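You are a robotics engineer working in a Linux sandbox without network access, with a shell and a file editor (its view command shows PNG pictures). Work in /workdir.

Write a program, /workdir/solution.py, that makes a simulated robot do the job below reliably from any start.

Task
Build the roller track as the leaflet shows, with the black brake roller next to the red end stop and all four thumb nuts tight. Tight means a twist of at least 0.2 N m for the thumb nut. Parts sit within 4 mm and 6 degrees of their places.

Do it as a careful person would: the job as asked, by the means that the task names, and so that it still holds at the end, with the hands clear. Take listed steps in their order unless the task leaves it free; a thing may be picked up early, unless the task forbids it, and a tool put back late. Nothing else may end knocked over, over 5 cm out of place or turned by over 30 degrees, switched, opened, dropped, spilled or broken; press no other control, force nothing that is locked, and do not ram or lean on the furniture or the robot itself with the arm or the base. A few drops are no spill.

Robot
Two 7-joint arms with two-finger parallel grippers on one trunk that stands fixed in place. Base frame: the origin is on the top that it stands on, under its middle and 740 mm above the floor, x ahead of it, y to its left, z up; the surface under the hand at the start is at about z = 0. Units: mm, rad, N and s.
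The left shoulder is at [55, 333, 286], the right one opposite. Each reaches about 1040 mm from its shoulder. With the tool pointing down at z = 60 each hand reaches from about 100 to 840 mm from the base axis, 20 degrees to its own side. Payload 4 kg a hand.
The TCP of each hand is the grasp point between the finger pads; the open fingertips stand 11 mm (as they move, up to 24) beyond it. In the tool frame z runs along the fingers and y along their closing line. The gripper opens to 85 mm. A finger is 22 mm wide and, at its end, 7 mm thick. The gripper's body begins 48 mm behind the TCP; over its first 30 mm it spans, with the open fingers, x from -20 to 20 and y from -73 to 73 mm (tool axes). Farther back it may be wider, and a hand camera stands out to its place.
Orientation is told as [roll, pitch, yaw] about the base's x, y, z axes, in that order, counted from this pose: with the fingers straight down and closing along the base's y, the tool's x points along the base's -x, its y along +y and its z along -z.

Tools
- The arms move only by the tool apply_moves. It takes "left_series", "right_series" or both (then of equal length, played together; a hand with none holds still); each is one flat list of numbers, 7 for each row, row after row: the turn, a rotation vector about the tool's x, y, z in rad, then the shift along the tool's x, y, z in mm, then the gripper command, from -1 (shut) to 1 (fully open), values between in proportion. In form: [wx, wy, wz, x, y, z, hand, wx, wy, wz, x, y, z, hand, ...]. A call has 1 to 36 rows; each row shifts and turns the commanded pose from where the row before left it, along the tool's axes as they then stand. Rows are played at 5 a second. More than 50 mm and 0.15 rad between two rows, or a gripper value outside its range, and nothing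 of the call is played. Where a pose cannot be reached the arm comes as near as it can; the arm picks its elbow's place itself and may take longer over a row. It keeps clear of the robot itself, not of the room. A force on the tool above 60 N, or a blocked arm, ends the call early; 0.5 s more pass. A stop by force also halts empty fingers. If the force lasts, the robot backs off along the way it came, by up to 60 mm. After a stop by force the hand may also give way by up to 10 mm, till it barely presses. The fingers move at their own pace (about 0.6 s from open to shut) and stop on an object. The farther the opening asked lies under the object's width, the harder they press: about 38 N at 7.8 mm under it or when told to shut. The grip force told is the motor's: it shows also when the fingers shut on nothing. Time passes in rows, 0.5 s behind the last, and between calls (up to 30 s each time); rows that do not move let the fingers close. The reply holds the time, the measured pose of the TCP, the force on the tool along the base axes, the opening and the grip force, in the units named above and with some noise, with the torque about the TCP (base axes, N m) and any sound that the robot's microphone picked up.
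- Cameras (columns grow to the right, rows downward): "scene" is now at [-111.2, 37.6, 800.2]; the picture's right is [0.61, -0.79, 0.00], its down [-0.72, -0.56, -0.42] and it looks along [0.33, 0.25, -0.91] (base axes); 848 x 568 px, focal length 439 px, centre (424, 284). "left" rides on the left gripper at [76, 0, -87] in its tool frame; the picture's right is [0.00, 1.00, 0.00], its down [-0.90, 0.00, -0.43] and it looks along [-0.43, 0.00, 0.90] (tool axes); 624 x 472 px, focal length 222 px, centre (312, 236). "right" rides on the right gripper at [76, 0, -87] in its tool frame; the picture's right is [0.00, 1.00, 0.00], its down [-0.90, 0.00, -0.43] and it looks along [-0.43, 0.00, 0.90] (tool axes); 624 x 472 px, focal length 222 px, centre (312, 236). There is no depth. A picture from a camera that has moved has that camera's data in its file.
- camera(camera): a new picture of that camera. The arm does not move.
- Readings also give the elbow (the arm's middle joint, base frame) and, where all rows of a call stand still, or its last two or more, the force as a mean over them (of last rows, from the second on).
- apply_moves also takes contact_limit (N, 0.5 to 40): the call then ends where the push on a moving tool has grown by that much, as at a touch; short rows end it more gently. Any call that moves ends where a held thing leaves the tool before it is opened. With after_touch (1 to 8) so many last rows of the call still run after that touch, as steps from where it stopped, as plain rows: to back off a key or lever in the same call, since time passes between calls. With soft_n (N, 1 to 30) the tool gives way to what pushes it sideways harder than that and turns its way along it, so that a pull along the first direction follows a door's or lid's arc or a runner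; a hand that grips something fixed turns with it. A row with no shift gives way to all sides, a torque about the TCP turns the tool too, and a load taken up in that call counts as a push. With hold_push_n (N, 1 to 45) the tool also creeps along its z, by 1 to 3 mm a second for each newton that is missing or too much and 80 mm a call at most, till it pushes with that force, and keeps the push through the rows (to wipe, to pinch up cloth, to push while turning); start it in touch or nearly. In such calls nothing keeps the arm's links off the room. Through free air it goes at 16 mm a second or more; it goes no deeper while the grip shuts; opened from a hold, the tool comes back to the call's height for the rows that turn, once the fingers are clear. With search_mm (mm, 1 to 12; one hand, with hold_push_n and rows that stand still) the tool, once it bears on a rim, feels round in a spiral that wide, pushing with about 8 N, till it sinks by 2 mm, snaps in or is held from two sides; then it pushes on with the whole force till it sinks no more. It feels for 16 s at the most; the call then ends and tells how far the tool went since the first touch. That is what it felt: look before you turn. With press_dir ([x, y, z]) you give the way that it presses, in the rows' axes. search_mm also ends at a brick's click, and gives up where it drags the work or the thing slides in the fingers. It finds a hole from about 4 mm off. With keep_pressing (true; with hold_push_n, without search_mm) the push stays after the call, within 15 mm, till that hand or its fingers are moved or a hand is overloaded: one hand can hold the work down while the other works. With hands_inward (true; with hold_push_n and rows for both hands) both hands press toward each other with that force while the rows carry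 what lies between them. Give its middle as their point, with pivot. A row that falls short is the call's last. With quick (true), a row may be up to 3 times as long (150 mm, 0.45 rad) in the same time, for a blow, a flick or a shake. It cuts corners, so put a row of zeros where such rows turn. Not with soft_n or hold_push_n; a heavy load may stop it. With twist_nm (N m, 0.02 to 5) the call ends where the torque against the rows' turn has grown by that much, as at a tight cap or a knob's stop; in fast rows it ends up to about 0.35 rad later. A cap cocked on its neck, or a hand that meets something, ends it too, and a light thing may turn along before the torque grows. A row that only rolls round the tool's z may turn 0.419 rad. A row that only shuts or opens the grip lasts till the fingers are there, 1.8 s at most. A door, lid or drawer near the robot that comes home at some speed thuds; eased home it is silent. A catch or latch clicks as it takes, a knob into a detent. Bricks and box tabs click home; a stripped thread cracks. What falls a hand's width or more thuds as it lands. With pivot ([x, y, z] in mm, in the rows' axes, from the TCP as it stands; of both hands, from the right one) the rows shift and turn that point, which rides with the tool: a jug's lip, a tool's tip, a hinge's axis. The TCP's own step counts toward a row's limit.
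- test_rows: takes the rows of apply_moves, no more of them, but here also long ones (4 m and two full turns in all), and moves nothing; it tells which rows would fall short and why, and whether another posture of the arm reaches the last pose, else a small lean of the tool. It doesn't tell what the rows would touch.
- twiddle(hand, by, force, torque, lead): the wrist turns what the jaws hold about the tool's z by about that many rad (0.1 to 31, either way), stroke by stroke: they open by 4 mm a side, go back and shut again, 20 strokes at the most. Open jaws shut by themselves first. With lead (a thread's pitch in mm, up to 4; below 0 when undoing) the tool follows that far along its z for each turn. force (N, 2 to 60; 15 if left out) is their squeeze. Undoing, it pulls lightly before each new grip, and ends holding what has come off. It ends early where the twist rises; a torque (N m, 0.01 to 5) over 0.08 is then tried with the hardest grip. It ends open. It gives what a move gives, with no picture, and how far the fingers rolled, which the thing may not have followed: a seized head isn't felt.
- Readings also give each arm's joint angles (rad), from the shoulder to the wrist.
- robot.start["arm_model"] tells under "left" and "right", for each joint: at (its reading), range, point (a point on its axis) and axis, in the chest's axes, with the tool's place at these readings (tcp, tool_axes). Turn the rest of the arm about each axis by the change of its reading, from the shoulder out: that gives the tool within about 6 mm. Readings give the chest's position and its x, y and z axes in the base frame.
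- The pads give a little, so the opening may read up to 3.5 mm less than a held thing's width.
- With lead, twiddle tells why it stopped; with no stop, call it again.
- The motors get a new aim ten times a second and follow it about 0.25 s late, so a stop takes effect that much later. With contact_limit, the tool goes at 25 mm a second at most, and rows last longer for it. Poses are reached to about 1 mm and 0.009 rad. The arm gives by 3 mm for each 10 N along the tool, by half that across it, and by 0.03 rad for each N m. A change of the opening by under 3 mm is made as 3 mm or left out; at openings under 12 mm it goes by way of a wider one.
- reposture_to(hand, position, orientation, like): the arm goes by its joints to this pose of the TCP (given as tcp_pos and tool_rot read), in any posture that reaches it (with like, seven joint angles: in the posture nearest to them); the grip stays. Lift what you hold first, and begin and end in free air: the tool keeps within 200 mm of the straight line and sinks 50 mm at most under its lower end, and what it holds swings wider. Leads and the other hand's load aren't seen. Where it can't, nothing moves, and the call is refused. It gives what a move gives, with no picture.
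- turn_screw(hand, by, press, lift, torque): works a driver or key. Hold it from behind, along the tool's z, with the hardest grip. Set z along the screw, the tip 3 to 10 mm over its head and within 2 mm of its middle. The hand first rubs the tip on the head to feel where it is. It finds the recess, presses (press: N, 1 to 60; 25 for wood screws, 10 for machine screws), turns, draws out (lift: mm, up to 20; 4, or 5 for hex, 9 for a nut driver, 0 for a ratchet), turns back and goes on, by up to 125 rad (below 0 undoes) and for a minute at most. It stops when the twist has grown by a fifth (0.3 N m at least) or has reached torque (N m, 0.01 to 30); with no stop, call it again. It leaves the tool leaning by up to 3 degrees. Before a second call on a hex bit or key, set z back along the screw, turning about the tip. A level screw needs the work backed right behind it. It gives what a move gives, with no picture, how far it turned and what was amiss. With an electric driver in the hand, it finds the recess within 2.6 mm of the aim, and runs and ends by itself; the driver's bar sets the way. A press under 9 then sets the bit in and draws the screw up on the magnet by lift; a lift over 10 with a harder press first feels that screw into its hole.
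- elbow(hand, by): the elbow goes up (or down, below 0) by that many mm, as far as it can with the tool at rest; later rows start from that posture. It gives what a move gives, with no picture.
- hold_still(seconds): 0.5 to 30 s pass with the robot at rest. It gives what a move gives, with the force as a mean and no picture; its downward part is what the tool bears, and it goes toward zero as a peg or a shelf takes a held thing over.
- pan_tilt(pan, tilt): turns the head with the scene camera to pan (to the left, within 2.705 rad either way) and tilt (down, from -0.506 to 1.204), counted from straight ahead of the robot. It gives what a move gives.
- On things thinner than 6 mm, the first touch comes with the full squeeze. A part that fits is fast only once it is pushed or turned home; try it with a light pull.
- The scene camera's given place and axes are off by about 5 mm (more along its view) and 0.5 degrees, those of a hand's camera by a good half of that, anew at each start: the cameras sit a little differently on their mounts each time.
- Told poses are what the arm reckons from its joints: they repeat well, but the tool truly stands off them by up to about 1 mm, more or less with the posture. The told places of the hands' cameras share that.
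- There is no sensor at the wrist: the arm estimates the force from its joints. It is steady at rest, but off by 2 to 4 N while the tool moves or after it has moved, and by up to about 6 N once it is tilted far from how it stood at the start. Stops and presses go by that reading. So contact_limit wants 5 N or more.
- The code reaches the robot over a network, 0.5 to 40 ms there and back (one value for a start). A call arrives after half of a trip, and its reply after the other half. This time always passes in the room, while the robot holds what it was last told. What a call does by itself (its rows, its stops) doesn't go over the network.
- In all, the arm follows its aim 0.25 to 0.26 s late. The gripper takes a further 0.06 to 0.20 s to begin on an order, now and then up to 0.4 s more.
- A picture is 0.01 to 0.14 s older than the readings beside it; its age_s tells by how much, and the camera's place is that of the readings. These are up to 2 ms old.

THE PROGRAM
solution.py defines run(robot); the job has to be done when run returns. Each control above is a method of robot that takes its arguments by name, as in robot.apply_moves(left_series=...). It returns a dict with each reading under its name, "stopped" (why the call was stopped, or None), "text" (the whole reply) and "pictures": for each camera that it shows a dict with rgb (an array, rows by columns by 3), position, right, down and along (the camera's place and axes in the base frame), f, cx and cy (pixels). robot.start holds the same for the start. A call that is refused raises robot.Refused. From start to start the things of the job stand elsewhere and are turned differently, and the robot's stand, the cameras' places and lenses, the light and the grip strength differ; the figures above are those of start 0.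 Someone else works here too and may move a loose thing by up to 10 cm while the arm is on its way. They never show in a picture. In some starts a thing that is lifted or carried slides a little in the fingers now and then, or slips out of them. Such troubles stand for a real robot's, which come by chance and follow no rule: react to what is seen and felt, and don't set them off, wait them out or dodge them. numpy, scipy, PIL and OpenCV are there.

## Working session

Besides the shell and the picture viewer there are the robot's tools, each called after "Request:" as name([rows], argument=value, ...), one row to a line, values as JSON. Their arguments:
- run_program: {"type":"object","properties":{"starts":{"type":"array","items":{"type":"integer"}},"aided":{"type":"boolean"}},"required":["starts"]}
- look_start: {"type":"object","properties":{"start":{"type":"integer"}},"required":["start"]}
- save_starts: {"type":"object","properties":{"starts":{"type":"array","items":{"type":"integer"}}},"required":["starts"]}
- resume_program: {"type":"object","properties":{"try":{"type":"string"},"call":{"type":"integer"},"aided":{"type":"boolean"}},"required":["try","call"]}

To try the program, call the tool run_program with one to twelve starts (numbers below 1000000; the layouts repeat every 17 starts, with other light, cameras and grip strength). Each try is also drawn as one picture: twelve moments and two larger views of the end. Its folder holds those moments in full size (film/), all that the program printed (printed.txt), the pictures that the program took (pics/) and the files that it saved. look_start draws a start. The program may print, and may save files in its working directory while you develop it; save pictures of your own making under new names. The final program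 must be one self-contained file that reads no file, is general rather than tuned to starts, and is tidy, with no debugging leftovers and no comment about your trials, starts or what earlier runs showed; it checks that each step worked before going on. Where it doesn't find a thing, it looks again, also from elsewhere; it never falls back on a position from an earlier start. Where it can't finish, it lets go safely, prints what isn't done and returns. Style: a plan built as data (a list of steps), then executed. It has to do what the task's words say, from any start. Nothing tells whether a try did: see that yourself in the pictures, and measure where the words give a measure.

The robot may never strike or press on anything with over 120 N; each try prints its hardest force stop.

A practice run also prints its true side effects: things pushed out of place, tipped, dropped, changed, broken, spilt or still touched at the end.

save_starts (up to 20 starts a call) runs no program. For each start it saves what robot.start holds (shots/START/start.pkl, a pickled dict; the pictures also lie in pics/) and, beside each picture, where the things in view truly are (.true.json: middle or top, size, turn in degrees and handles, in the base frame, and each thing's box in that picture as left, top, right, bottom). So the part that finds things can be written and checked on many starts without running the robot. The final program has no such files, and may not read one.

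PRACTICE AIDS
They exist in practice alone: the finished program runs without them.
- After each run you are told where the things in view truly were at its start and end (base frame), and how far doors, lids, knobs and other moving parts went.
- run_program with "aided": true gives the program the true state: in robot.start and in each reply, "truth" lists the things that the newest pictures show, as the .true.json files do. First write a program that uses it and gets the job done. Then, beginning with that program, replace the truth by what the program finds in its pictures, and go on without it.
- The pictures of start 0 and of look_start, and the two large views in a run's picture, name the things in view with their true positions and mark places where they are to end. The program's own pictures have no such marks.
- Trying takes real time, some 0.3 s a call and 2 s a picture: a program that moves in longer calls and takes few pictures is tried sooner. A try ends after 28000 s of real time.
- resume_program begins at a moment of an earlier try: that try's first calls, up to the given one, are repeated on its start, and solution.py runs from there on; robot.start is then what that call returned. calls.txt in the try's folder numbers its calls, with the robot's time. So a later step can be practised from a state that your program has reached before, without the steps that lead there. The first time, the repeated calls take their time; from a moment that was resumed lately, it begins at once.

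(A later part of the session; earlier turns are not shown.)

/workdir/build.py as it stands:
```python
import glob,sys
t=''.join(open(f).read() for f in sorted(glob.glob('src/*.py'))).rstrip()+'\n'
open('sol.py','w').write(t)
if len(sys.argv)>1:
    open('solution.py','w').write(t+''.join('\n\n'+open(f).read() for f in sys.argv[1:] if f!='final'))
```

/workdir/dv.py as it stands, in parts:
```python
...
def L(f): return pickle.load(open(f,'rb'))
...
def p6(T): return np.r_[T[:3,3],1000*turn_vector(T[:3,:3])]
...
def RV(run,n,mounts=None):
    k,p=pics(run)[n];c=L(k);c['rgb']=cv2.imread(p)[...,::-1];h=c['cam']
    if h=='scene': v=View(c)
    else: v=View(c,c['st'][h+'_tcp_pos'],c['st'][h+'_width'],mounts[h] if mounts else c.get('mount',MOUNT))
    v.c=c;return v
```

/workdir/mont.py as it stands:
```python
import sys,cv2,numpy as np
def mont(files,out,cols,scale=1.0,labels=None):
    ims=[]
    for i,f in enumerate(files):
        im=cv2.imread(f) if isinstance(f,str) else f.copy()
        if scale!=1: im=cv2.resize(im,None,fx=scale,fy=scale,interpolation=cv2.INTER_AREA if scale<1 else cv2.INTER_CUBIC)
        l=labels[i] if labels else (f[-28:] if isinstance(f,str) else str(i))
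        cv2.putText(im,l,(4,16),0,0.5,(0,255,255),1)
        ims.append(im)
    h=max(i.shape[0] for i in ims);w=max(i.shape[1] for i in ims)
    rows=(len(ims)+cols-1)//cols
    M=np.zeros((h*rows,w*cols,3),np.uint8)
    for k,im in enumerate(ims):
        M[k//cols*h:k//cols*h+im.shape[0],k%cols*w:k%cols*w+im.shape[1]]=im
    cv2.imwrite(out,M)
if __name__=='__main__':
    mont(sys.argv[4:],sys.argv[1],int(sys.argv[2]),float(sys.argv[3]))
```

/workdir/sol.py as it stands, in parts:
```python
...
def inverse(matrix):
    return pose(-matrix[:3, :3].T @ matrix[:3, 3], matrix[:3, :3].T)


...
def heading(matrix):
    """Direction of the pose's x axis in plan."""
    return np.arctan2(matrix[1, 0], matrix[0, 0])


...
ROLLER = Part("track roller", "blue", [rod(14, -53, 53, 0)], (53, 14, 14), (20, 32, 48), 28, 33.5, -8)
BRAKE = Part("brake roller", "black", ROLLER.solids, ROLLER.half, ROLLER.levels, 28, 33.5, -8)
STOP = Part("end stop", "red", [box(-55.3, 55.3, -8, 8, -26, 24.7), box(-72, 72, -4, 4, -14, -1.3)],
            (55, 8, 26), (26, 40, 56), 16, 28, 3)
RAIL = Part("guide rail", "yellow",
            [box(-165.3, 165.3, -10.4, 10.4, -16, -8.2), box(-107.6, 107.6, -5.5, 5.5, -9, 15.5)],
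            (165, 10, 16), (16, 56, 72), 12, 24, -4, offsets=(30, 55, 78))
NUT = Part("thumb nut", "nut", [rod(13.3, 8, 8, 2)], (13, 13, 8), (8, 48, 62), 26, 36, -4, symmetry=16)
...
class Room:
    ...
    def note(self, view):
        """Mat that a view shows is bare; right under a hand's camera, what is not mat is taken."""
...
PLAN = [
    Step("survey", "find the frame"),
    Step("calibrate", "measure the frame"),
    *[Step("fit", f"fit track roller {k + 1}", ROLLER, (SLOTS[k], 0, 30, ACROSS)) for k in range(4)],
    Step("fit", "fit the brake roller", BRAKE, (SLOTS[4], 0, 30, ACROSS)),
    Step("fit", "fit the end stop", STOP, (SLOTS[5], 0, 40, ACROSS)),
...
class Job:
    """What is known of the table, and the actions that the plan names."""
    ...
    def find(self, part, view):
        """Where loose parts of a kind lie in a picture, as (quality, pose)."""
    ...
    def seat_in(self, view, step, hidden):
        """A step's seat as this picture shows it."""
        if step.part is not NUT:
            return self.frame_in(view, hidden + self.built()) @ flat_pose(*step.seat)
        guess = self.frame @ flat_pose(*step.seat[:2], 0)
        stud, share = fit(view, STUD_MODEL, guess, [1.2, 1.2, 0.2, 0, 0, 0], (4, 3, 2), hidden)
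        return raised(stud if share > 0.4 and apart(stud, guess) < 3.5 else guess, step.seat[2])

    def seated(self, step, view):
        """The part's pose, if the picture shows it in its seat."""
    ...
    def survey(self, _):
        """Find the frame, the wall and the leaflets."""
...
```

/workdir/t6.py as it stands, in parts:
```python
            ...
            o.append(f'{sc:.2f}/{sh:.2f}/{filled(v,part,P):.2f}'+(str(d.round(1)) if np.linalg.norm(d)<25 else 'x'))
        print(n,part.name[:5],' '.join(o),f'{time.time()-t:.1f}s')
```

```bash
cd /workdir && cat src/60_job.py
```

```text
# ---------------------------------------------------------------- the plan

@dataclass(frozen=True, eq=False)
class Step:
    action: str          # a method of Job
    text: str
    part: Part = None
    seat: tuple = None   # x, y, z and yaw of the part in the frame's axes


ACROSS = np.pi / 2
NUT_LOOSE, NUT_TIGHT = 62.0, 56.0    # heights of a nut's middle
PLAN = [
    Step("survey", "find the frame"),
    Step("calibrate", "measure the frame"),
    *[Step("fit", f"fit track roller {k + 1}", ROLLER, (SLOTS[k], 0, 30, ACROSS)) for k in range(4)],
    Step("fit", "fit the brake roller", BRAKE, (SLOTS[4], 0, 30, ACROSS)),
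    Step("fit", "fit the end stop", STOP, (SLOTS[5], 0, 40, ACROSS)),
    *[Step("fit", f"fit guide rail {k + 1}", RAIL, (0, y, 56, 0)) for k, y in enumerate((BAR_Y, -BAR_Y))],
    *[Step(action, f"{action} thumb nut {k + 1}", NUT, (*stud, NUT_LOOSE, 0))
      for k, stud in enumerate(STUDS) for action in ("fit", "tighten")],
    Step("inspect", "check the track"),
]
ATTEMPTS = 6
CLEAR = 86.0         # fingertips and loads travel at this height or above
LEANS = (0.0, -0.2, 0.2, -0.4, 0.4)
TWIST = 0.3          # N m that a nut has to resist
THREAD = 2 * np.pi * (NUT_LOOSE - NUT_TIGHT)    # rad from its first turn to its seat


@dataclass
class Move:
    """One way to take a part from where it lies to a goal."""
    cost: float
    arm: Arm
    lying: np.ndarray
    goal: np.ndarray
    grip: np.ndarray      # the tool in the part's axes
    relay: bool = False   # the goal is a spot on the table, on the way to the seat


def above(tool, width):
    """The pose over a grip from which the hand looks and travels."""
    return raised(tool, max(35.0, CLEAR + finger_tip(width) - tool[2, 3]))


def lifted(part, placed):
    """The part at the height at which it is carried."""
    return raised(placed, max(25.0, CLEAR + part.half[2] - placed[2, 3]))


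def levelled(placed):
    return flat_pose(*placed[:3, 3], heading(placed))


def misplacement(part, placed, seat):
    """How far the part's ends are from those of its seat: along, across and in height."""
    length = 0 if part is NUT else part.half[0]
    ends = apply(inverse(seat) @ placed, [[-length, 0, 0], [length, 0, 0]])
    return np.abs(ends[ends[:, 0].argsort()] - [[-length, 0, 0], [length, 0, 0]]).max(0)


class Job:
    """What is known of the table, and the actions that the plan names."""

    def __init__(self, robot):
        self.robot = robot
        readings = dict(robot.start)
        self.arms = [Arm(robot, name, readings) for name in HANDS]
        self.arm = None
        self.room = Room([arm.shoulder for arm in self.arms])
        self.views = deque(maxlen=7)
        self.frame = None
        self.fitted = {}    # step: pose of its part
        self.turned = {}    # step: rad that its nut has been turned

    # ------------------------------------------------------------ getting about

    def travel(self, arm, goal):
        """Rise to the travelling height and go to a pose."""
        if arm.load is None:
            rise = CLEAR + finger_tip(arm.opening) - arm.aim[2, 3]
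        else:
            part, hold = arm.load
            rise = CLEAR - apply(arm.aim @ hold, np.vstack(part.body))[:, 2].min()
        start = arm.polar_now()
        poses = between(arm.aim, raised(arm.aim, rise), 25) + [raised(arm.aim, rise)] if rise > 8 else []
        start[2] += rise * bool(poses)
        arm.parked = False
        arm.follow(poses + route(arm, self.room, start, arm.polar(goal[None])[0]) + [goal])

    def park(self, arm):
        """Put a hand aside, high up on its own side."""
        if arm.parked:
            return
        now = arm.polar_now()
        places = np.array([[radius, arm.side * bearing, 340, np.clip(now[3] + change, 0.9, 5.4), 0, 0]
                           for radius in (190, 300) for bearing in (-0.2, 0, 0.2, 1.2, 1.6) for change in (-1, 0, 1)])
        tools = arm.from_polar(places)
        cost = row_count(now, places) + 30 * ramp(self.room.clearance(tools, arm.spheres), 80, 0)
        cost += 0.2 * np.maximum(0, 600 - arm.side * tools[:, 1, 3])
        for index, place in enumerate(places):
            arc = np.linspace([place[0], now[1], *place[2:]], place, 12)
            cost[index] += 1000 * (self.room.to_wall(arm.from_polar(arc)[:, :3, 3]).min() < 95)
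        self.travel(arm, tools[cost.argmin()])
        arm.parked = True

    def use(self, arm):
        for other in self.arms:
            if other is not arm:
                self.park(other)
        self.arm = arm

    def distance_cost(self, arm, tools):
        return row_count(arm.polar_now(), arm.polar(tools)) / 50 + 0.5 * (arm is not self.arm)

    def viewpoint(self, arm, points, height, spins):
        """The best pose to see the points from, with its cost."""
        centre = points.mean(0)
        spots = flat_pose(*centre[:2], height)[None] + np.zeros((81, 1, 1))
        spots[:, :3, 3] += grid(*[np.linspace(-280, 280, 9)] * 2, [0])
        spots[:, :3, :3] = TOOL_DOWN
        places = np.array([[*place[:3], spin, 0, lean] for place in arm.polar(spots)
                           for spin in spins for lean in (-0.35, 0, 0.25)])
        tools = arm.from_polar(places)
        cost = effort(arm, self.room, tools, hand_spheres(85)) + 4 * (1 - arm.sees(tools, points))
        cost += np.linalg.norm(apply_each(tools, arm.mount[:3, 3]) - centre, axis=1) / 150
        return cost.min(), tools[cost.argmin()]

    # ------------------------------------------------------------ looking

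    def keep(self, view):
        self.room.note(view)
        self.views.appendleft(view)
        return view

    def look_from_head(self):
        return self.keep(View(self.robot.camera(camera="scene")["pictures"]["scene"]))

    def look_at(self, centre, size=130, height=215):
        """Show a patch of the table to the hand that sees it best."""
        points = centre * [1, 1, 0] + grid(*[np.linspace(-size, size, 5)] * 2, [20])
        points = points[self.room.distance(points) > 0]
        options = []
        for arm in self.arms if len(points) else []:
            cost, tool = self.viewpoint(arm, points, height, np.linspace(0.8, 5.5, 6))
            options.append((cost + self.distance_cost(arm, tool[None])[0], arm, tool))
        cost, arm, tool = min(options, key=lambda option: option[0], default=(np.inf, None, None))
        if np.isinf(cost):
            return None
        self.use(arm)
        arm.opening = 85
        self.travel(arm, tool)
        return self.keep(arm.look())

    def pictures(self):
        """The latest pictures of the table, then new ones from all around."""
        yield from list(self.views)
        yield self.look_from_head()
        back = flat_pose(*self.frame[:3, 3], heading(self.room.wall))
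        for x, y in ((0, -380), (0, 380), (0, 0), (-200, -300), (-200, 300), (-200, 0), (200, -380),
                     (200, 380), (0, -620), (0, 620), (170, 0)):
            view = self.look_at(apply(back, [x, y, 0]))
            if view is not None:
                yield view

    def built(self, without=None):
        """(solids, pose) of the parts on the frame."""
        return [(step.part.body, placed) for step, placed in self.fitted.items() if step.part is not without]

    def on_frame(self, placed):
        return (np.abs(apply(inverse(self.frame), placed[:3, 3])[:2]) < [BAR_END + 15, BAR_Y + 25]).all()

    def find(self, part, view):
        """Where loose parts of a kind lie in a picture, as (quality, pose)."""
        if part not in view.found:
            view.found[part] = []
            for score, guess in self.search(part, view):
                quality, placed = self.measure(part, view, guess) if score > 0.4 else (0, None)
                if quality > 0.36 and not any(overlap(part, placed, other) for _, other in view.found[part]):
                    view.found[part].append((quality * (0.5 + score / 2), placed))
        fitted = [placed for step, placed in self.fitted.items() if step.part is part]
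        return [(quality, placed) for quality, placed in view.found[part]
                if not any(overlap(part, placed, other) for other in view.outdated + fitted)]

    def search(self, part, view):
        """Likely places of a part on the mat, within reach of the frame."""
        eye = view.camera[:3, 3]
        window = TABLE if view.tool is None else Window(*eye[:2], *[np.clip(2 * eye[2], 380, 600)] * 2)
        allowed = TABLE.values(cv2.blur(self.room.bare, (41, 41)), window.points) > 0.15
        allowed &= (self.room.distance(window.points) > 0) & window.inside(self.frame, 750, 420)
        places = search_nuts(view) if part is NUT else search_part(view, part, window, allowed)
        return [(score, place) for score, place in places
                if window.values(allowed, place[:3, 3]) and np.linalg.norm(place[:2, 3] - eye[:2]) < 2 * eye[2]]

    def measure(self, part, view, guess):
        """Fit a part to a likely place, at each height at which it may lie there."""
        results = []
        for level in part.levels:
            start = flat_pose(*view.on_level(view.project(guess[:3, 3]), level), heading(guess))
            raised_up = level != part.levels[0]
            if raised_up and (view.tool is None or not self.on_frame(start)):
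                continue
            depth = 5 if raised_up or part in (ROLLER, BRAKE) else 0.5
            tilt = 0.08 if raised_up and part is not NUT else 0.001
            placed, share = fit_part(view, part, start, [10, 6, depth, 0.001, tilt, 0.06], (10, 6, 3, 2))
            results.append((share * ramp(filling(view, part, placed), 0.55, 0.8), placed))
        return max(results, key=lambda result: result[0])

    def frame_in(self, view, hidden):
        """The frame's pose as this picture shows it."""
        placed, share = fit(view, FRAME_MODEL, self.frame, [1.2, 1.2, 0.6, 0.001, 0.001, 0.003], (5, 3, 2), hidden)
        return levelled(placed) if share > 0.3 and apart(placed, self.frame) < 4 else self.frame

    def seat_in(self, view, step, hidden):
        """A step's seat as this picture shows it."""
        if step.part is not NUT:
            return self.frame_in(view, hidden + self.built()) @ flat_pose(*step.seat)
        guess = self.frame @ flat_pose(*step.seat[:2], 0)
        stud, share = fit(view, STUD_MODEL, guess, [1.2, 1.2, 0.2, 0, 0, 0], (4, 3, 2), hidden)
        return raised(stud if share > 0.4 and apart(stud, guess) < 3.5 else guess, step.seat[2])

    def seated(self, step, view):
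        """The part's pose, if the picture shows it in its seat."""
        part, hidden = step.part, self.built(without=step.part)
        seat = self.frame @ flat_pose(*step.seat) if part is NUT else self.seat_in(view, step, [])
        tilt = 0.001 if part is NUT else 0.04
        placed, share = fit_part(view, part, seat, [3, 3, 4, 0.001, tilt, 0.02], (8, 5, 3, 2), hidden * (part is RAIL))
        limits = [4, 4, 9] if part is NUT else [4.5, 3, 5]
        if share > 0.45 and filling(view, part, placed) > 0.7 and (misplacement(part, placed, seat) < limits).all():
            return placed
        return None

    # ------------------------------------------------------------ choosing a grip

    def crowding(self, part, lying, tools):
        """Cost of fingers that would come down on something beside the part."""
        half, tip = part.opening / 2, finger_tip(part.opening)
        pads = ride(tools, grid((-10, 0, 10), (-half - 7, -half - 3, half + 3, half + 7), [tip]))
        beside = (np.abs(apply(inverse(lying), pads))[..., :2] > np.add(part.half[:2], 6)).any(-1)
        links = ride(tools, grid((-12, 0, 12), (-half - 28, -half - 14, half + 14, half + 28), [tip - 46]))
        studs = apply(self.frame, [[*stud, STUD_TOP] for stud in STUDS])
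        near_stud = np.linalg.norm(links[:, :, None, :2] - studs[:, :2], axis=3).min(2) < 12
        return (beside & ~self.room.is_bare(pads)).mean(1) + (near_stud & (links[..., 2] < STUD_TOP + 5)).any(1)

    def moves(self, part, lying, goal):
        """All ways to take a part to a goal, the best first."""
        moves = []
        for arm, offset, lean in product(self.arms, part.offsets, LEANS):
            grip = part.grip(offset, lean)
            spheres = loaded_spheres(part, inverse(grip))
            picks, puts = lying @ part.turns @ grip, goal @ part.turns @ grip
            costs = []
            for tools, placed, low in ((picks, lying, hand_spheres(part.opening)), (puts, goal, hand_spheres(part.opening))):
                high = raised(tools, lifted(part, placed)[2, 3] - placed[2, 3])
                costs.append(np.maximum(effort(arm, self.room, tools, low), effort(arm, self.room, high, spheres)))
            costs[0] += self.distance_cost(arm, picks) + self.crowding(part, lying, picks)
            carry = row_count(arm.polar(picks)[:, None], arm.polar(puts)) / 40
            total = costs[0][:, None] + costs[1] + carry + 2.5 * abs(lean) + offset / 250
            i, j = np.unravel_index(total.argmin(), total.shape)
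            if np.isfinite(total[i, j]):
                moves.append(Move(total[i, j], arm, lying @ part.turns[i], goal @ part.turns[j], grip))
        return sorted(moves, key=lambda move: move.cost)

    def free_spots(self, part, near, yaws):
        """Places on the bare mat where a part can be laid down, the nearest first."""
        length, width, height = part.half
        footprint = grid(np.arange(-length - 30, length + 31, 6), np.arange(-width - 28, width + 29, 6), [0])
        centres = TABLE.points[::8, ::8].reshape(-1, 3)
        centres = centres[np.linalg.norm(centres - near * [1, 1, 0], axis=1).argsort()]
        for centre, yaw in product(centres[self.room.is_bare(centres)], yaws):
            spot = flat_pose(*centre[:2], height, yaw)
            points = apply(spot, footprint)
            beside_frame = (np.abs(apply(inverse(self.frame), points))[:, :2] > [BAR_END + 5, BAR_Y + 20]).any(1)
            if beside_frame.all() and self.room.is_bare(points).all() and self.room.distance(points).min() > 30:
                yield spot

    def relays(self, part, lying, goal):
        """Ways to a spot on the table from which the part can go on to the goal."""
        yaws = [0.0] if part is NUT else [heading(lying), heading(goal), heading(goal) + ACROSS]
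        middle = np.mean([arm.shoulder for arm in self.arms], 0) + [300, 0, 0]
        moves = []
        for spot in islice(self.free_spots(part, middle, yaws), 0, 90, 3):
            there, onward = self.moves(part, lying, spot), self.moves(part, spot, goal)
            if there and onward:
                moves.append(replace(there[0], cost=there[0].cost + onward[0].cost + 1, relay=True))
        return sorted(moves, key=lambda move: move.cost)

    def choose(self, part, places, goal):
        """The best move that the robot can make, for any of the places where such a part lies."""
        for ways in (self.moves, self.relays):
            moves = [replace(move, cost=move.cost - 3 * quality - 5 * self.on_frame(lying))
< truncated lines 293-297 >
...       if move.arm.can_pass([pick, move.lying @ move.grip, pick, put, move.goal @ move.grip]):
                    return move
        return None

    # ------------------------------------------------------------ handling parts

    def approach(self, part, goal):
        """Bring a hand over a part, and measure the part from there."""
        pictures, fresh = self.pictures(), None
        for _ in range(30):
            view = fresh or next(pictures, None)
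            if view is None:
                break
            places = self.find(part, view)
            move = self.choose(part, places, goal) if places else None
            if move is None:
                fresh = None
                continue
            arm, over = move.arm, above(move.lying @ move.grip, part.opening)
            for older in self.views:
                older.outdated.append(move.lying)
            if view is fresh and apart(arm.aim, over) < 25 and angle_between(arm.aim, over) < 0.3:
                return move
            arm.opening = part.opening
            self.travel(arm, over)
            fresh = self.keep(arm.look())
        raise Trouble(f"no {part.name} found within reach")

    def pick(self, part, move):
        arm, grip = move.arm, move.lying @ move.grip
        over = raised(grip, part.half[2] - part.tip_level + 12)
        arm.line(over)
        arm.settle(over, 1.0 if part in (ROLLER, BRAKE) else 1.6, 0.015)
        arm.lower(raised(arm.aim, grip[2, 3] - arm.tool[2, 3]))
        if arm.tool[2, 3] > grip[2, 3] + 4:
            raise Trouble("the fingers came down on something")
        arm.grip(0)
        if not arm.holds(part):
            raise Trouble(f"the fingers did not get the {part.name}")
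        arm.load = part, inverse(move.grip)

    def measure_load(self, arm, view):
        """Find how the part sits in the fingers; it may have slid or turned between the pads."""
        part, hold = arm.load
        best = 0, hold
        for slide, drop, tilt in product((0, -9, 9), (0, -7), (0, -0.16, 0.16)):
            guess = view.tool @ hold @ nudge([slide, 0, drop, 0, tilt, 0])
            placed, share = fit_part(view, part, guess, [6, 0.6, 3, 0.006, 0.06, 0.004], (14, 8, 4, 2, 2))
            if share > best[0] + 0.03:
                best = share, inverse(view.tool) @ placed
            if best[0] > 0.75:
                break
        if best[0] < 0.35 or not arm.holds(part):
            raise Trouble(f"the {part.name} is not in the fingers as it should be")
        arm.load = part, best[1]
        return best[1]

    def insert(self, step, move):
        """Carry the part over its seat, measure both in one picture, and set it in."""
        arm, part = move.arm, step.part
        turned = inverse(self.frame @ flat_pose(*step.seat)) @ move.goal
        aside = flat_pose(*self.frame[:3, 1] * -24 * np.sign(step.seat[1]) * (part is RAIL))
        hover = aside @ lifted(part, move.goal)
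        lead = (STUD_TOP if part in (RAIL, NUT) else BAR_TOP) + part.half[2] + 5 - step.seat[2]
        for _ in range(3):
            self.travel(arm, hover @ inverse(arm.load[1]))
            view = arm.look()
            hold = self.measure_load(arm, view)
            seat = self.seat_in(view, step, [(part.body, view.tool @ hold)]) @ turned @ inverse(hold)
            if np.isinf(effort(arm, self.room, seat[None], hand_spheres(part.opening))[0]):
                break
            arm.line(raised(seat, lead))
            arm.settle(raised(seat, lead), *((0.5, 0.002) if part is RAIL else (0.9, 0.012)))
            arm.lower(raised(arm.aim, seat[2, 3] - 2 - arm.tool[2, 3]))
            if arm.tool[2, 3] > seat[2, 3] + 3.5 and arm.holds(part):
                down = [float(value) for value in -arm.aim[2, :3]]
                arm.play([arm.aim] * 3, hold_push_n=8, search_mm=4, press_dir=down)
            if not arm.holds(part):
                break
            if arm.tool[2, 3] < seat[2, 3] + 3.5:
                return
        raise Trouble(f"the {part.name} did not go into its seat")

    def set_down(self, arm, spot):
        """Lay the part on the table."""
        part, hold = arm.load
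        self.travel(arm, lifted(part, spot) @ inverse(hold))
        with suppress(Trouble):
            hold = self.measure_load(arm, arm.look())
        arm.line(raised(spot, 14) @ inverse(hold))
        arm.lower(raised(spot, -2) @ inverse(hold))

    def release(self, arm, opening):
        """Let go, rise and look at the place."""
        arm.load = None
        arm.grip(opening)
        arm.line(above(arm.aim, opening), 20)
        return self.keep(arm.look())

    def recover(self):
        """After trouble: empty the hand with care, and see how things stand."""
        arm = self.arm
        if arm is None or arm.parked:
            return
        if arm.load is not None and arm.holds(arm.load[0]):
            part, hold = arm.load
            placed = arm.aim @ hold
            for spot in islice(self.free_spots(part, placed[:3, 3], heading(placed) + np.array([0, 0.8, -0.8])), 200):
                tools = np.array([spot, lifted(part, spot)]) @ inverse(hold)
                if effort(arm, self.room, tools, arm.spheres).max() < 1:
                    with suppress(Trouble):
                        self.set_down(arm, spot)
                    break
            if arm.holds(part):
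                arm.lower(raised(arm.aim, part.half[2] - (arm.aim @ hold)[2, 3] - 2))
        self.release(arm, max(arm.width + 7, 34))

    # ------------------------------------------------------------ the plan's actions

    def survey(self, _):
        """Find the frame, the wall and the leaflets."""
        if self.views:
            pan, tilt = self.robot.start["head pan, tilt"]
            self.robot.pan_tilt(pan=pan + 0.35 * (-1) ** len(self.views), tilt=min(tilt, 1.1))
            self.look_from_head()
        else:
            for view in [arm.first_view for arm in self.arms] + [View(self.robot.start["pictures"]["scene"])]:
                self.keep(view)
        score, frame = search_frame(self.views)
        if score < 0.4:
            raise Trouble("the frame is not in view")
        self.room.find_wall(frame)
        self.frame = flat_pose(*frame[:3, 3], heading(self.room.wall) - ACROSS)
        leaflets = search_leaflets(self.views, TABLE, self.frame, heading(self.room.wall), 5)
        self.room.leaflets = [place for score, place in leaflets
                              if score > 0.5 and 60 < apply(inverse(self.frame), place[:3, 3])[1] < 330]

    def calibrate(self, _):
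        """Let each hand see the frame from several sides; that measures the frame and the hand's camera."""
        tops = apply(self.frame, np.vstack(FRAME_TOPS))
        views = {}
        for arm in reversed(self.arms):
            self.use(arm)
            arm.opening, arm.mount, views[arm] = 85, MOUNT, []
            for spin in sorted((0.9, 2.4, 3.9, 5.4), reverse=bool(arm.polar_now()[3] > np.pi)):
                cost, tool = self.viewpoint(arm, tops, 150, (spin - 0.3, spin, spin + 0.3))
                if cost < 7:
                    self.travel(arm, tool)
                    views[arm].append(arm.look())
        frame, doubt = self.frame, 20.0
        for arm in sorted(self.arms, key=lambda arm: np.linalg.norm(arm.shoulder - frame[:3, 3])):
            error, measured, share = calibrate(views[arm], frame, doubt)
            if share < 0.35:
                raise Trouble("the frame was not seen well")
            arm.mount = MOUNT @ error
            for view in views[arm]:
                view.camera = view.tool @ arm.mount
                del view.free
            frame, doubt = levelled(measured), 0.7
        views = sum(views.values(), [])
        self.frame = frame if stop_end_votes(views, frame) > 0 else frame @ flat_pose(0, 0, 0, np.pi)
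        for index, leaflet in enumerate(self.room.leaflets):
            window = Window(*leaflet[:2, 3], 300, 300, 2.5)
            score, place = search_leaflets(views, window, frame, heading(leaflet), 1)[0]
            if score > 0.6 and apart(place, leaflet) < 40:
                self.room.leaflets[index] = place
        for view in views:
            self.room.note(view)
        self.views.appendleft(views[-1])

    def fit(self, step):
        """Take a part to its seat, by way of a spot on the table if no hand reaches both."""
        part, goal = step.part, self.frame @ flat_pose(*step.seat)
        for _ in range(4):
            move = self.approach(part, goal)
            placed = self.seated(step, self.views[0]) if overlap(part, move.lying, goal) else None
            if placed is None:
                self.pick(part, move)
                if move.relay:
                    self.set_down(move.arm, move.goal)
                else:
                    self.insert(step, move)
                view = self.release(move.arm, part.opening)
                if move.relay:
                    continue
                placed = self.seated(step, view)
            if placed is not None:
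                self.fitted[step] = placed
                return
            break
        raise Trouble(f"the {part.name} is not in its seat")

    def sectors(self, stud):
        """For each hand and lean, the widest range of yaws in which it can turn a nut: (worth, arm, grip, low, high)."""
        for arm, lean in product(self.arms, (0, -0.3, 0.3, -0.42, 0.42)):
            grip = NUT.grip(0, lean)
            room_for_elbow = self.room.to_wall(np.array([arm.shoulder, (arm.shoulder + stud) / 2])).min()
            half = np.clip((room_for_elbow - 140) / 130, 1.2, 2.4)
            yaws = np.arctan2(*(stud - arm.shoulder)[1::-1]) + np.pi + np.arange(-half, half + 0.01, 0.1)
            tools = np.array([flat_pose(*stud, yaw) @ grip for yaw in yaws])
            free = (arm.leeway(tools) > 0.05) & (self.room.clearance(tools, hand_spheres(NUT.opening)) > 12)
            for usable, run_ in groupby(zip(yaws, free), key=lambda pair: pair[1]):
                low, *_, high = [yaw for yaw, _ in run_] * 2
                if usable and high - low > 0.55:
                    yield (high - low) * (0.3 if lean else 1) * (1.5 if arm is self.arm else 1), arm, grip, low, high

    def tighten(self, step):
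        """Run a nut down in strokes of the wrist, until it resists with enough twist."""
        stud = apply(self.frame, [*step.seat[:2], NUT_TIGHT + 0.5])
        sectors = list(self.sectors(stud))
        if not sectors:
            raise Trouble("no hand can turn this nut")
        _, arm, grip, low, high = max(sectors, key=lambda sector: sector[0])
        self.use(arm)
        arm.opening = NUT.opening
        middle = (low + high) / 2
        yaw = np.clip(middle + wrap(tool_yaw(arm.aim) - middle), low, high)
        over = above(flat_pose(*stud, yaw) @ grip, NUT.opening)
        if apart(arm.aim, over) > 8 or angle_between(arm.aim, over) > 0.1:
            self.travel(arm, over)
            self.keep(arm.look())
        nut = self.seated(step, self.views[0])
        if nut is None:
            fitting = next(other for other in PLAN if other.seat == step.seat)
            self.fitted.pop(fitting, None)
            self.turned[step] = 0.0
            self.fit(fitting)
            raise Trouble("the nut had left its stud")
        stud[:2] = nut[:2, 3]
        tool = flat_pose(*stud, yaw) @ grip
        arm.line(raised(tool, 24))
        arm.settle(raised(tool, 24), 1.0, 0.015)
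        arm.lower(tool)
        if arm.tool[2, 3] > tool[2, 3] + 4:
            raise Trouble("the fingers came down on something")
        twists = [0.0]
        while max(twists) < TWIST or sum(twist > TWIST / 2 for twist in twists) < 2:
            done = self.turned.get(step, 0.0)
            if done > THREAD + 14:
                break
            length = min(high - low, max(THREAD - done, 0.9 if max(twists) < TWIST / 2 else 0.6))
            start = yaw if yaw - low > min(length, 1.5) else middle + length / 2
            end = max(low, start - length)
            twists.append(self.stroke(arm, stud, grip, yaw, start, end))
            self.turned[step], yaw = done + start - end, end
        view = self.release(arm, NUT.opening)
        if max(twists) < 0.75 * TWIST or self.seated(step, view) is None:
            self.turned[step] = THREAD / 2
            raise Trouble("the nut is not tight")

    @staticmethod
    def stroke(arm, stud, grip, yaw, start, end):
        """Turn back open from yaw to start, then shut to end. Returns the twist that the nut resisted with."""
        def roll(a, b):
            step = 0.4 if grip[2, 2] < -0.999 else 0.14
            return [flat_pose(*stud, angle) @ grip for angle in np.linspace(a, b, int(abs(b - a) / step) + 2)]

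        back, forth = roll(yaw, start), roll(start, end)
        back[:1] = between(arm.aim, back[0])
        stopped = arm.play(back + forth, [NUT.opening] * len(back) + [0] * len(forth))
        held, torque = arm.holds(NUT), arm.reading("torque")[2]
        arm.grip(NUT.opening)
        if stopped or not held:
            raise Trouble(stopped or "the fingers did not get the nut")
        return torque - arm.reading("torque")[2]

    def inspect(self, _):
        """See that all parts are still in their seats, and refit any that is not."""
        unseen = list(self.fitted)
        for x in (0, -90, 90):
            view = self.look_at(apply(self.frame, [x, 0, 0]), 120, 190)
            unseen = [step for step in unseen if view is None or self.seated(step, view) is None]
            if not unseen:
                return
        raise Trouble("not confirmed: " + ", ".join(step.text for step in unseen))

    def leave(self):
        for arm in sorted(self.arms, key=lambda arm: arm is not self.arm):
            with suppress(Trouble):
                self.park(arm)

    def carry_out(self, step):
        """Try a step several times. Returns whether it is done."""
        for _ in range(1 if step.action == "inspect" else ATTEMPTS):
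            try:
                getattr(self, step.action)(step)
                return True
            except (Trouble, self.robot.Refused) as trouble:
                print(f"{step.text}: {trouble}")
            with suppress(Trouble, self.robot.Refused):
                self.recover()
        return False


def overlap(part, a, b):
    """Whether two poses of a part can only be the same piece."""
    along, across = np.abs(apply(inverse(b), a[:3, 3])[:2])
    return along < 1.2 * part.half[0] and across < part.half[1] + 6


def apply_each(poses, point):
    return ride(poses, np.array([point]))[:, 0]


def run(robot):
    job = Job(robot)
    left_to_do = list(PLAN)
    while left_to_do and job.carry_out(left_to_do[0]):
        left_to_do.pop(0)
    if job.frame is not None:
        job.leave()
    print("Not done: " + "; ".join(step.text for step in left_to_do) if left_to_do else "The track is built.")
```

```bash
cd /workdir && sed -n 286,302p src/60_job.py; ls runs; ls runs/011_start13 | head -20; cat x3.py | head -40
```

```text
                moves.append(replace(there[0], cost=there[0].cost + onward[0].cost + 1, relay=True))
        return sorted(moves, key=lambda move: move.cost)

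    def choose(self, part, places, goal):
        """The best move that the robot can make, for any of the places where such a part lies."""
        for ways in (self.moves, self.relays):
            moves = [replace(move, cost=move.cost - 3 * quality - 5 * self.on_frame(lying))
                     for quality, lying in places for move in ways(part, lying, goal)]
            for move in sorted(moves, key=lambda move: move.cost)[:12]:
                self.use(move.arm)
                pick, put = (lifted(part, placed) @ move.grip for placed in (move.lying, move.goal))
                if move.arm.can_pass([pick, move.lying @ move.grip, pick, put, move.goal @ move.grip]):
                    return move
        return None

    # ------------------------------------------------------------ handling parts

002_start13
003_start13
004_start13
005_start13
006_start13
007_start13
008_start13
009_start13
010_start13
011_start13
011_start30
calls.txt
film
film.png
pics
printed.txt
solution.py
def run(robot):
    robot=Rec(robot)
    rd=dict(robot.start);a=Arm(robot,'right',rd);t=[0]
    def rep(tag):
        print(tag,robot.n,'dt',round(rd['time_s']-t[0],1),a.tool[:3,3],'spin',a.polar_now()[[0,1,3]],'q',np.array(a.reading('joint angles')),'el',a.reading('elbow'),rd.get('stopped') and rd['stopped'][:60]);t[0]=rd['time_s']
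    def canon(p):
        r,b,z,s=p[:4];h=z+309.5-286;d=np.hypot(r,h);A,B=420.8,314.3
        q4=np.pi-np.arccos((A*A+B*B-d*d)/(2*A*B));q2=np.arctan2(r,h)-np.arccos((A*A+d*d-B*B)/(2*A*d))
        return [float(x) for x in (-a.side*b,q2,0,q4,0,np.pi-q2-q4,a.side*(np.pi-s))]
    def repo(p):
        T=a.from_polar(np.array(p,float));e=Rotation.from_matrix(T[:3,:3]@TOOL_DOWN).as_euler('xyz')
        try: a.call('reposture_to',hand=a.name,position=T[:3,3].tolist(),orientation=e.tolist(),like=canon(p))
        except robot.Refused as x: print('refused',x)
        rep('repo');print('    ',np.array(canon(p)),p6(inverse(T)@a.tool))
    def roll(by):
        n=int(np.ceil(abs(by)/.41));a.call('apply_moves',right_series=[0,0,by/n,0,0,0,1]*n);rep('roll')
    rep('start')
    repo([330,0,330,3.14,0,0])
    repo([330,0,330,0.6,0,0]);repo([330,0,330,5.6,0,0])
    roll(1);roll(1.5);roll(2.5)
    a.call('elbow',hand='right',by=300);rep('elbow')
    roll(.05);a.call('hold_still',seconds=2);rep('still');roll(-2.5);roll(-2.5)
    a.call('elbow',hand='right',by=300);rep('elbow')
    repo([330,0,330,3.14,0,0]);roll(2.4);roll(-4.8)
    repo([600,1,330,3.14,0,0]);roll(2.4);roll(-4.8)
    repo([400,-1.7,330,3.14,0,0])
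    repo([300,-.2,130,3.14,0,0]);roll(2.4);roll(-4.8);roll(2.4)
    repo([320,-.1,140,3.0,0,0])
    for q in (False,True):
        for g in ([450,1,330,1.2,0,0],[320,-.1,140,3.0,0,0]):
            P=a.sweep([a.polar_now(),np.array([350,.3,330,2,0,0]),np.array(g,float)],*((110,.38) if q else (45,.14)));a.play(P,quick=q);rep(f'rows{len(P)}')
    print(robot.test_rows(right_series=[0,0,1,0,0,0,1]))
```

View /workdir/start0/pics/000_scene.png

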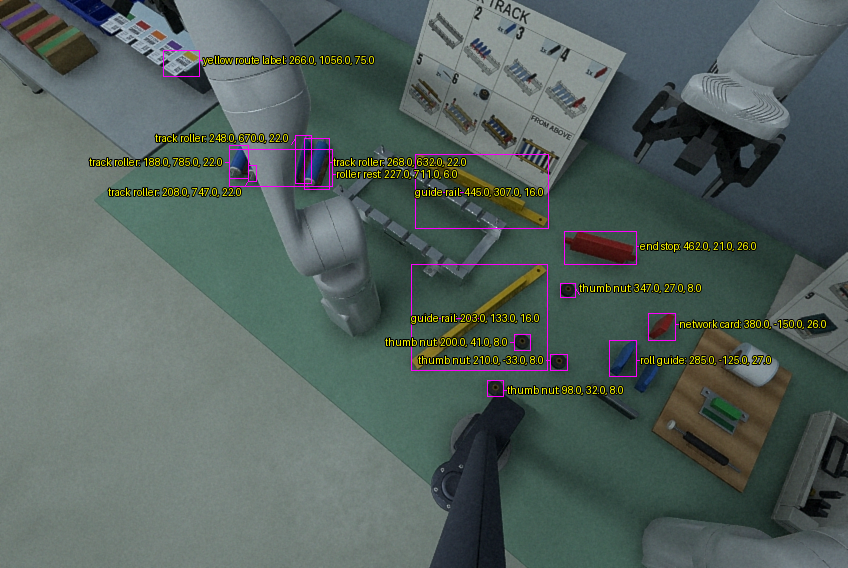

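```bash
cd /workdir && grep -n "state007\|pickle\|_pk" x1.py x2.py xlib.py | head; python3 build.py; cat mock.py | head -60; python3 -c "
from dv import *
d=L('m7.pkl');print(type(d), d if not isinstance(d,dict) else d.keys())
"
```

```text
x1.py:40:    _pk.dump((F,Lf.mount,Rt.mount),open('state.pkl','wb'))
xlib.py:1:import numpy as np, cv2, pickle
xlib.py:32:        pickle.dump(d,open(name+'.pkl','wb')); cv2.imwrite(name+'.png',d['rgb'][...,::-1]); return d
from dv import *
import sys
LAY=L('lay.pkl')
class Mock:
    class Refused(Exception): pass
    def __init__(s,n):
        s.start=L(f'shots/{n}/start.pkl');s.r=dict(s.start);s.rows=0;s.job=None;s.gap=99;s.top=0
        s.T={h:pose(s.r[h+'_tcp_pos'],Rotation.from_euler('xyz',s.r[h+'_tool_rot']).as_matrix()@TOOL_DOWN) for h in HANDS}
    def test_rows(s,**k): return {'text':'ok'}
    def apply_moves(s,**k):
        for a in s.job.arms:
            h=a.name
            if h+'_series' in k:
                q=list(s.r[h+'_joint angles']);sp=a.polar_now()[3]
                for r in np.reshape(k[h+'_series'],(-1,7)):
                    assert np.linalg.norm(r[3:6])<=50 and (np.linalg.norm(r[:3])<=.15 or (np.linalg.norm(r[[0,1,3,4,5]])<1e-3 and abs(r[2])<=.419)),r
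                    s.T[h]=s.T[h]@nudge(np.r_[r[3:6],r[:3]]);s.rows+=1
                    sp+=wrap(a.polar(s.T[h][None])[0,3]-sp);assert 0<sp<6.29,sp
                    s.gap=min(s.gap,s.job.room.clearance(s.T[h][None],a.spheres)[0])
                    if a.load: s.top=max(s.top,s.T[h][2,3])
                q[6]=a.side*(np.pi-sp);s.r[h+'_joint angles']=q
                s.r[h+'_tcp_pos']=s.T[h][:3,3];s.r[h+'_tool_rot']=Rotation.from_matrix(s.T[h][:3,:3]@TOOL_DOWN).as_euler('xyz')
        return {**{k:v for k,v in s.r.items() if k.startswith(HANDS)},'stopped':None,'text':''}
for n in map(int,sys.argv[1:]) if len(sys.argv)>1 else range(17):
    t0=time.time();r=Mock(n);J=Job(r);r.job=J;J.survey(None);o=[]
    try:
        tops=apply(J.frame,np.vstack(FRAME_TOPS))
        for arm in reversed(J.arms):
            J.use(arm);c=[]
            for spin in sorted((0.9,2.4,3.9,5.4),reverse=bool(arm.polar_now()[3]>np.pi)):
                cost,tool=J.viewpoint(arm,tops,150,(spin-.3,spin,spin+.3));c.append(f'{arm.sees(tool[None],tops)[0]*100:.0f}'+('!' if cost>=7 else ''))
                if cost<7: J.travel(arm,tool)
            o.append('cal'+arm.name[0]+'/'.join(c))
        things={p:[flat_pose(*x['centre'],np.radians(x['yaw'])+(np.pi/2 if p in(ROLLER,BRAKE,STOP) else 0)) for x in LAY[n]['things'] if x['name']==p.name] for p in (ROLLER,BRAKE,STOP,RAIL,NUT)}
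        for st in PLAN:
            if st.action=='fit':
                p=st.part;goal=J.frame@flat_pose(*st.seat)
                while things[p]:
                    m=J.choose(p,[(.5,x) for x in things[p]],goal)
                    if m is None: o.append(p.name[:2]+' NONE');break
                    a=m.arm;a.opening=p.opening;J.travel(a,above(m.lying@m.grip,p.opening));a.line(m.lying@m.grip);a.load=(p,inverse(m.grip))
                    J.travel(a,lifted(p,m.goal)@m.grip);a.line(m.goal@m.grip);a.load=None;a.line(above(a.aim,p.opening))
                    things[p]=[x for x in things[p] if apart(x,m.lying)>1]
                    lean=-np.arcsin(m.grip[0,2])
                    o.append(p.name[:2]+a.name[0].upper()+(f'{lean:+.1f}' if abs(lean)>.01 else '')+('relay' if m.relay else '')+(f'({m.cost+1.5:.1f})' if m.cost>.5 else ''))
                    if not m.relay: break
                    things[p]=[m.goal]+things[p]
                else: o.append(p.name[:2]+' missing')
            if st.action=='tighten':
                stud=apply(J.frame,[*st.seat[:2],56.5]);_,a,g,lo,hi=max(J.sectors(stud),key=lambda x:x[0]);o.append(f'[{a.name[0]}{hi-lo:.1f}'+(f'{-np.arcsin(g[0,2]):+.1f}' if g[2,2]>-.999 else '')+']');J.use(a);J.travel(a,above(flat_pose(*stud,lo)@g,36))
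        J.leave()
    except Trouble as e: o.append('TROUBLE '+str(e))
    print(n,' '.join(o),f'| rows {r.rows} gap {r.gap:.0f} top {r.top:.0f} {time.time()-t0:.0f}s',flush=True)
<class 'tuple'> (array([[  0.  ,   1.  ,   0.  , 254.91],
       [ -1.  ,   0.  ,   0.  ,  20.53],
       [  0.  ,  -0.  ,   1.  ,   0.01],
       [  0.  ,   0.  ,   0.  ,   1.  ]]), {'left': array([[  0.  ,  -0.9 ,  -0.44,  78.43],
       [  1.  ,  -0.  ,   0.  ,  -0.94],
       [ -0.  ,  -0.44,   0.9 , -93.2 ],
       [  0.  ,   0.  ,   0.  ,   1.  ]]), 'right': array([[  0.  ,  -0.9 ,  -0.43,  72.6 ],
       [  1.  ,  -0.  ,   0.  ,  -0.02],
       [ -0.  ,  -0.43,   0.9 , -79.66],
       [  0.  ,   0.  ,   0.  ,   1.  ]])})
```

```bash
cd /workdir && cat > t9.py <<'EOF'
from dv import *
F,M=L('m7.pkl')
class R0:
    class Refused(Exception): pass
    start=L('shots/13/start.pkl')
J=Job(R0());J.survey(None);J.frame=F
def V(n):
    v=RV(7,n,M);return v
def tr(v,part): return [(x['centre'],x['yaw']) for x in (v.c['truth'] or []) if x['name']==part.name]
v=V(11);print(v.c['truth'][0])
for n,part in ((11,ROLLER),(11,BRAKE),(34,ROLLER),(57,ROLLER),(90,STOP),(113,RAIL),(136,NUT),(113,NUT),(90,NUT)):
    v=V(n);J.room.note(v);t=time.time();r=J.find(part,v)
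    print(n,part.name,f'{time.time()-t:.1f}s',[(round(q,2),p[:3,3].round(1).tolist(),round(np.degrees(heading(p)))) for q,p in r])
    print('    truth',[(x.get('middle') or x.get('centre'),x.get('turn',x.get('yaw'))) for x in (v.c['truth'] or []) if x['name']==part.name])
for n,st in ((32,PLAN[2]),(131,PLAN[8]),(131,PLAN[9]),*[(159,s) for s in PLAN[2:18] ]):
    v=V(n);p=J.seated(st,v);print(n,st.text,None if p is None else p6(inverse(F)@p), p6(inverse(F)@J.seat_in(v,st,[])))
EOF
python3 t9.py
```

```text
{'name': 'track roller', 'centre': [296.0, 423.0, 22.0], 'size': [28.0, 28.0, 144.0], 'yaw': 99.0, 'tilt': 90, 'foot_top_z': [5.0, 38.0]}
11 track roller 0.2s [(np.float64(0.81), [324.1, 253.6, 21.8], 10), (np.float64(0.83), [316.7, 296.2, 21.1], 10), (np.float64(0.76), [301.9, 382.8, 20.1], 10), (np.float64(0.66), [293.8, 428.7, 17.1], 9)]
    truth [([296.0, 423.0, 22.0], 99.0), ([303.0, 380.0, 22.0], 99.0), ([317.0, 295.0, 22.0], 99.0), ([324.0, 253.0, 22.0], 99.0)]
11 brake roller 0.2s [(np.float64(0.76), [308.7, 344.1, 21.6], 9)]
    truth [([309.0, 343.0, 22.0], 99.0)]
34 track roller 0.3s [(np.float64(0.81), [317.2, 295.7, 22.1], 10), (np.float64(0.73), [294.8, 425.3, 19.3], 9), (np.float64(0.73), [302.5, 381.2, 20.9], 10)]
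    truth [([296.0, 422.0, 22.0], 99.0), ([303.0, 380.0, 22.0], 99.0), ([317.0, 295.0, 22.0], 99.0), ([254.0, 145.0, 30.0], 90.0)]
57 track roller 0.5s [(np.float64(0.81), [302.8, 379.9, 21.7], 9), (np.float64(0.81), [295.8, 422.5, 22.1], 9), (np.float64(0.45), [255.7, 149.8, 33.6], 1)]
    truth [([296.0, 422.0, 22.0], 99.0), ([303.0, 380.0, 22.0], 99.0), ([255.0, 95.0, 30.0], 90.0), ([254.0, 145.0, 30.0], 90.0)]
90 end stop 0.2s [(np.float64(0.89), [409.5, -323.3, 26.0], -1)]
    truth [([410.0, -323.0, 26.0], -91.0)]
113 guide rail 0.3s [(np.float64(0.95), [350.5, -252.1, 16.2], 178), (np.float64(0.39), [235.2, -188.2, 16.1], 176)]
    truth [([217.0, -187.0, 16.0], -4.0), ([351.0, -252.0, 16.0], -2.0)]
136 thumb nut 0.1s [(np.float64(0.8), [145.1, -282.1, 8.3], 0), (np.float64(0.82), [161.1, -350.1, 8.2], 1), (np.float64(0.77), [265.0, -344.4, 8.1], 0)]
    truth [([12.0, -216.0, 8.0], -61.0), ([145.0, -283.0, 8.0], 163.0), ([161.0, -351.0, 8.0], 99.0), ([265.0, -345.0, 8.0], 106.0)]
113 thumb nut 0.2s [(np.float64(0.56), [144.2, -283.2, 8.0], 0), (np.float64(0.42), [160.4, -351.0, 8.0], 0), (np.float64(0.56), [264.1, -344.9, 8.0], 0)]
    truth [([12.0, -216.0, 8.0], -61.0), ([145.0, -283.0, 8.0], 163.0), ([161.0, -351.0, 8.0], 99.0), ([265.0, -345.0, 8.0], 106.0)]
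90 thumb nut 0.2s [(np.float64(0.79), [264.5, -345.4, 8.0], 0), (np.float64(0.47), [160.7, -351.4, 8.0], 0), (np.float64(0.52), [144.3, -283.3, 8.0], 0)]
    truth [([12.0, -216.0, 8.0], -61.0), ([145.0, -283.0, 8.0], 163.0), ([161.0, -351.0, 8.0], 99.0), ([265.0, -345.0, 8.0], 106.0)]
32 fit track roller 1 [-125.6    -0.48   29.5    -7.49    7.51 1571.98] [-126.05   -0.     30.01    0.01   -0.   1569.12]
131 fit guide rail 1 [ 1.25 67.84 58.23  0.01  6.67 -4.37] [ 0.34 69.01 56.42  0.01  0.   -0.54]
131 fit guide rail 2 None [  0.27 -68.99  56.41   0.01   0.    -0.54]
159 fit track roller 1 [-125.66   -1.28   28.54  -10.34   10.35 1571.67] [-125.99   -0.37   30.13    0.01   -0.   1570.62]
159 fit track roller 2 [ -74.44   -1.08   28.77   -9.15    9.15 1568.3 ] [ -75.99   -0.38   30.13    0.01   -0.   1570.62]
159 fit track roller 3 [ -25.14    0.63   28.2   -12.04   12.05 1562.61] [ -25.99   -0.39   30.13    0.01   -0.   1570.62]
159 fit track roller 4 None [  24.01   -0.4    30.13    0.01   -0.   1570.62]
159 fit the brake roller None [  74.01   -0.4    30.13    0.01   -0.   1570.62]
159 fit the end stop None [ 114.01   -0.41   40.13    0.01   -0.   1570.62]
159 fit guide rail 1 None [-0.98 68.61 56.13  0.01  0.   -0.18]
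159 fit guide rail 2 None [ -1.   -69.39  56.13   0.01   0.    -0.18]
159 fit thumb nut 1 None [-152.  -69.   62.    0.    0.    0.]
159 tighten thumb nut 1 None [-152.  -69.   62.    0.    0.    0.]
159 fit thumb nut 2 [-150.71   66.92   59.51   -0.     -0.01    0.52] [-152.   69.   62.    0.    0.    0.]
159 tighten thumb nut 2 [-150.71   66.92   59.51   -0.     -0.01    0.52] [-152.   69.   62.    0.    0.    0.]
159 fit thumb nut 3 None [152. -69.  62.   0.   0.   0.]
159 tighten thumb nut 3 None [152. -69.  62.   0.   0.   0.]
159 fit thumb nut 4 None [152.  69.  62.   0.   0.   0.]
159 tighten thumb nut 4 None [152.  69.  62.   0.   0.   0.]
```

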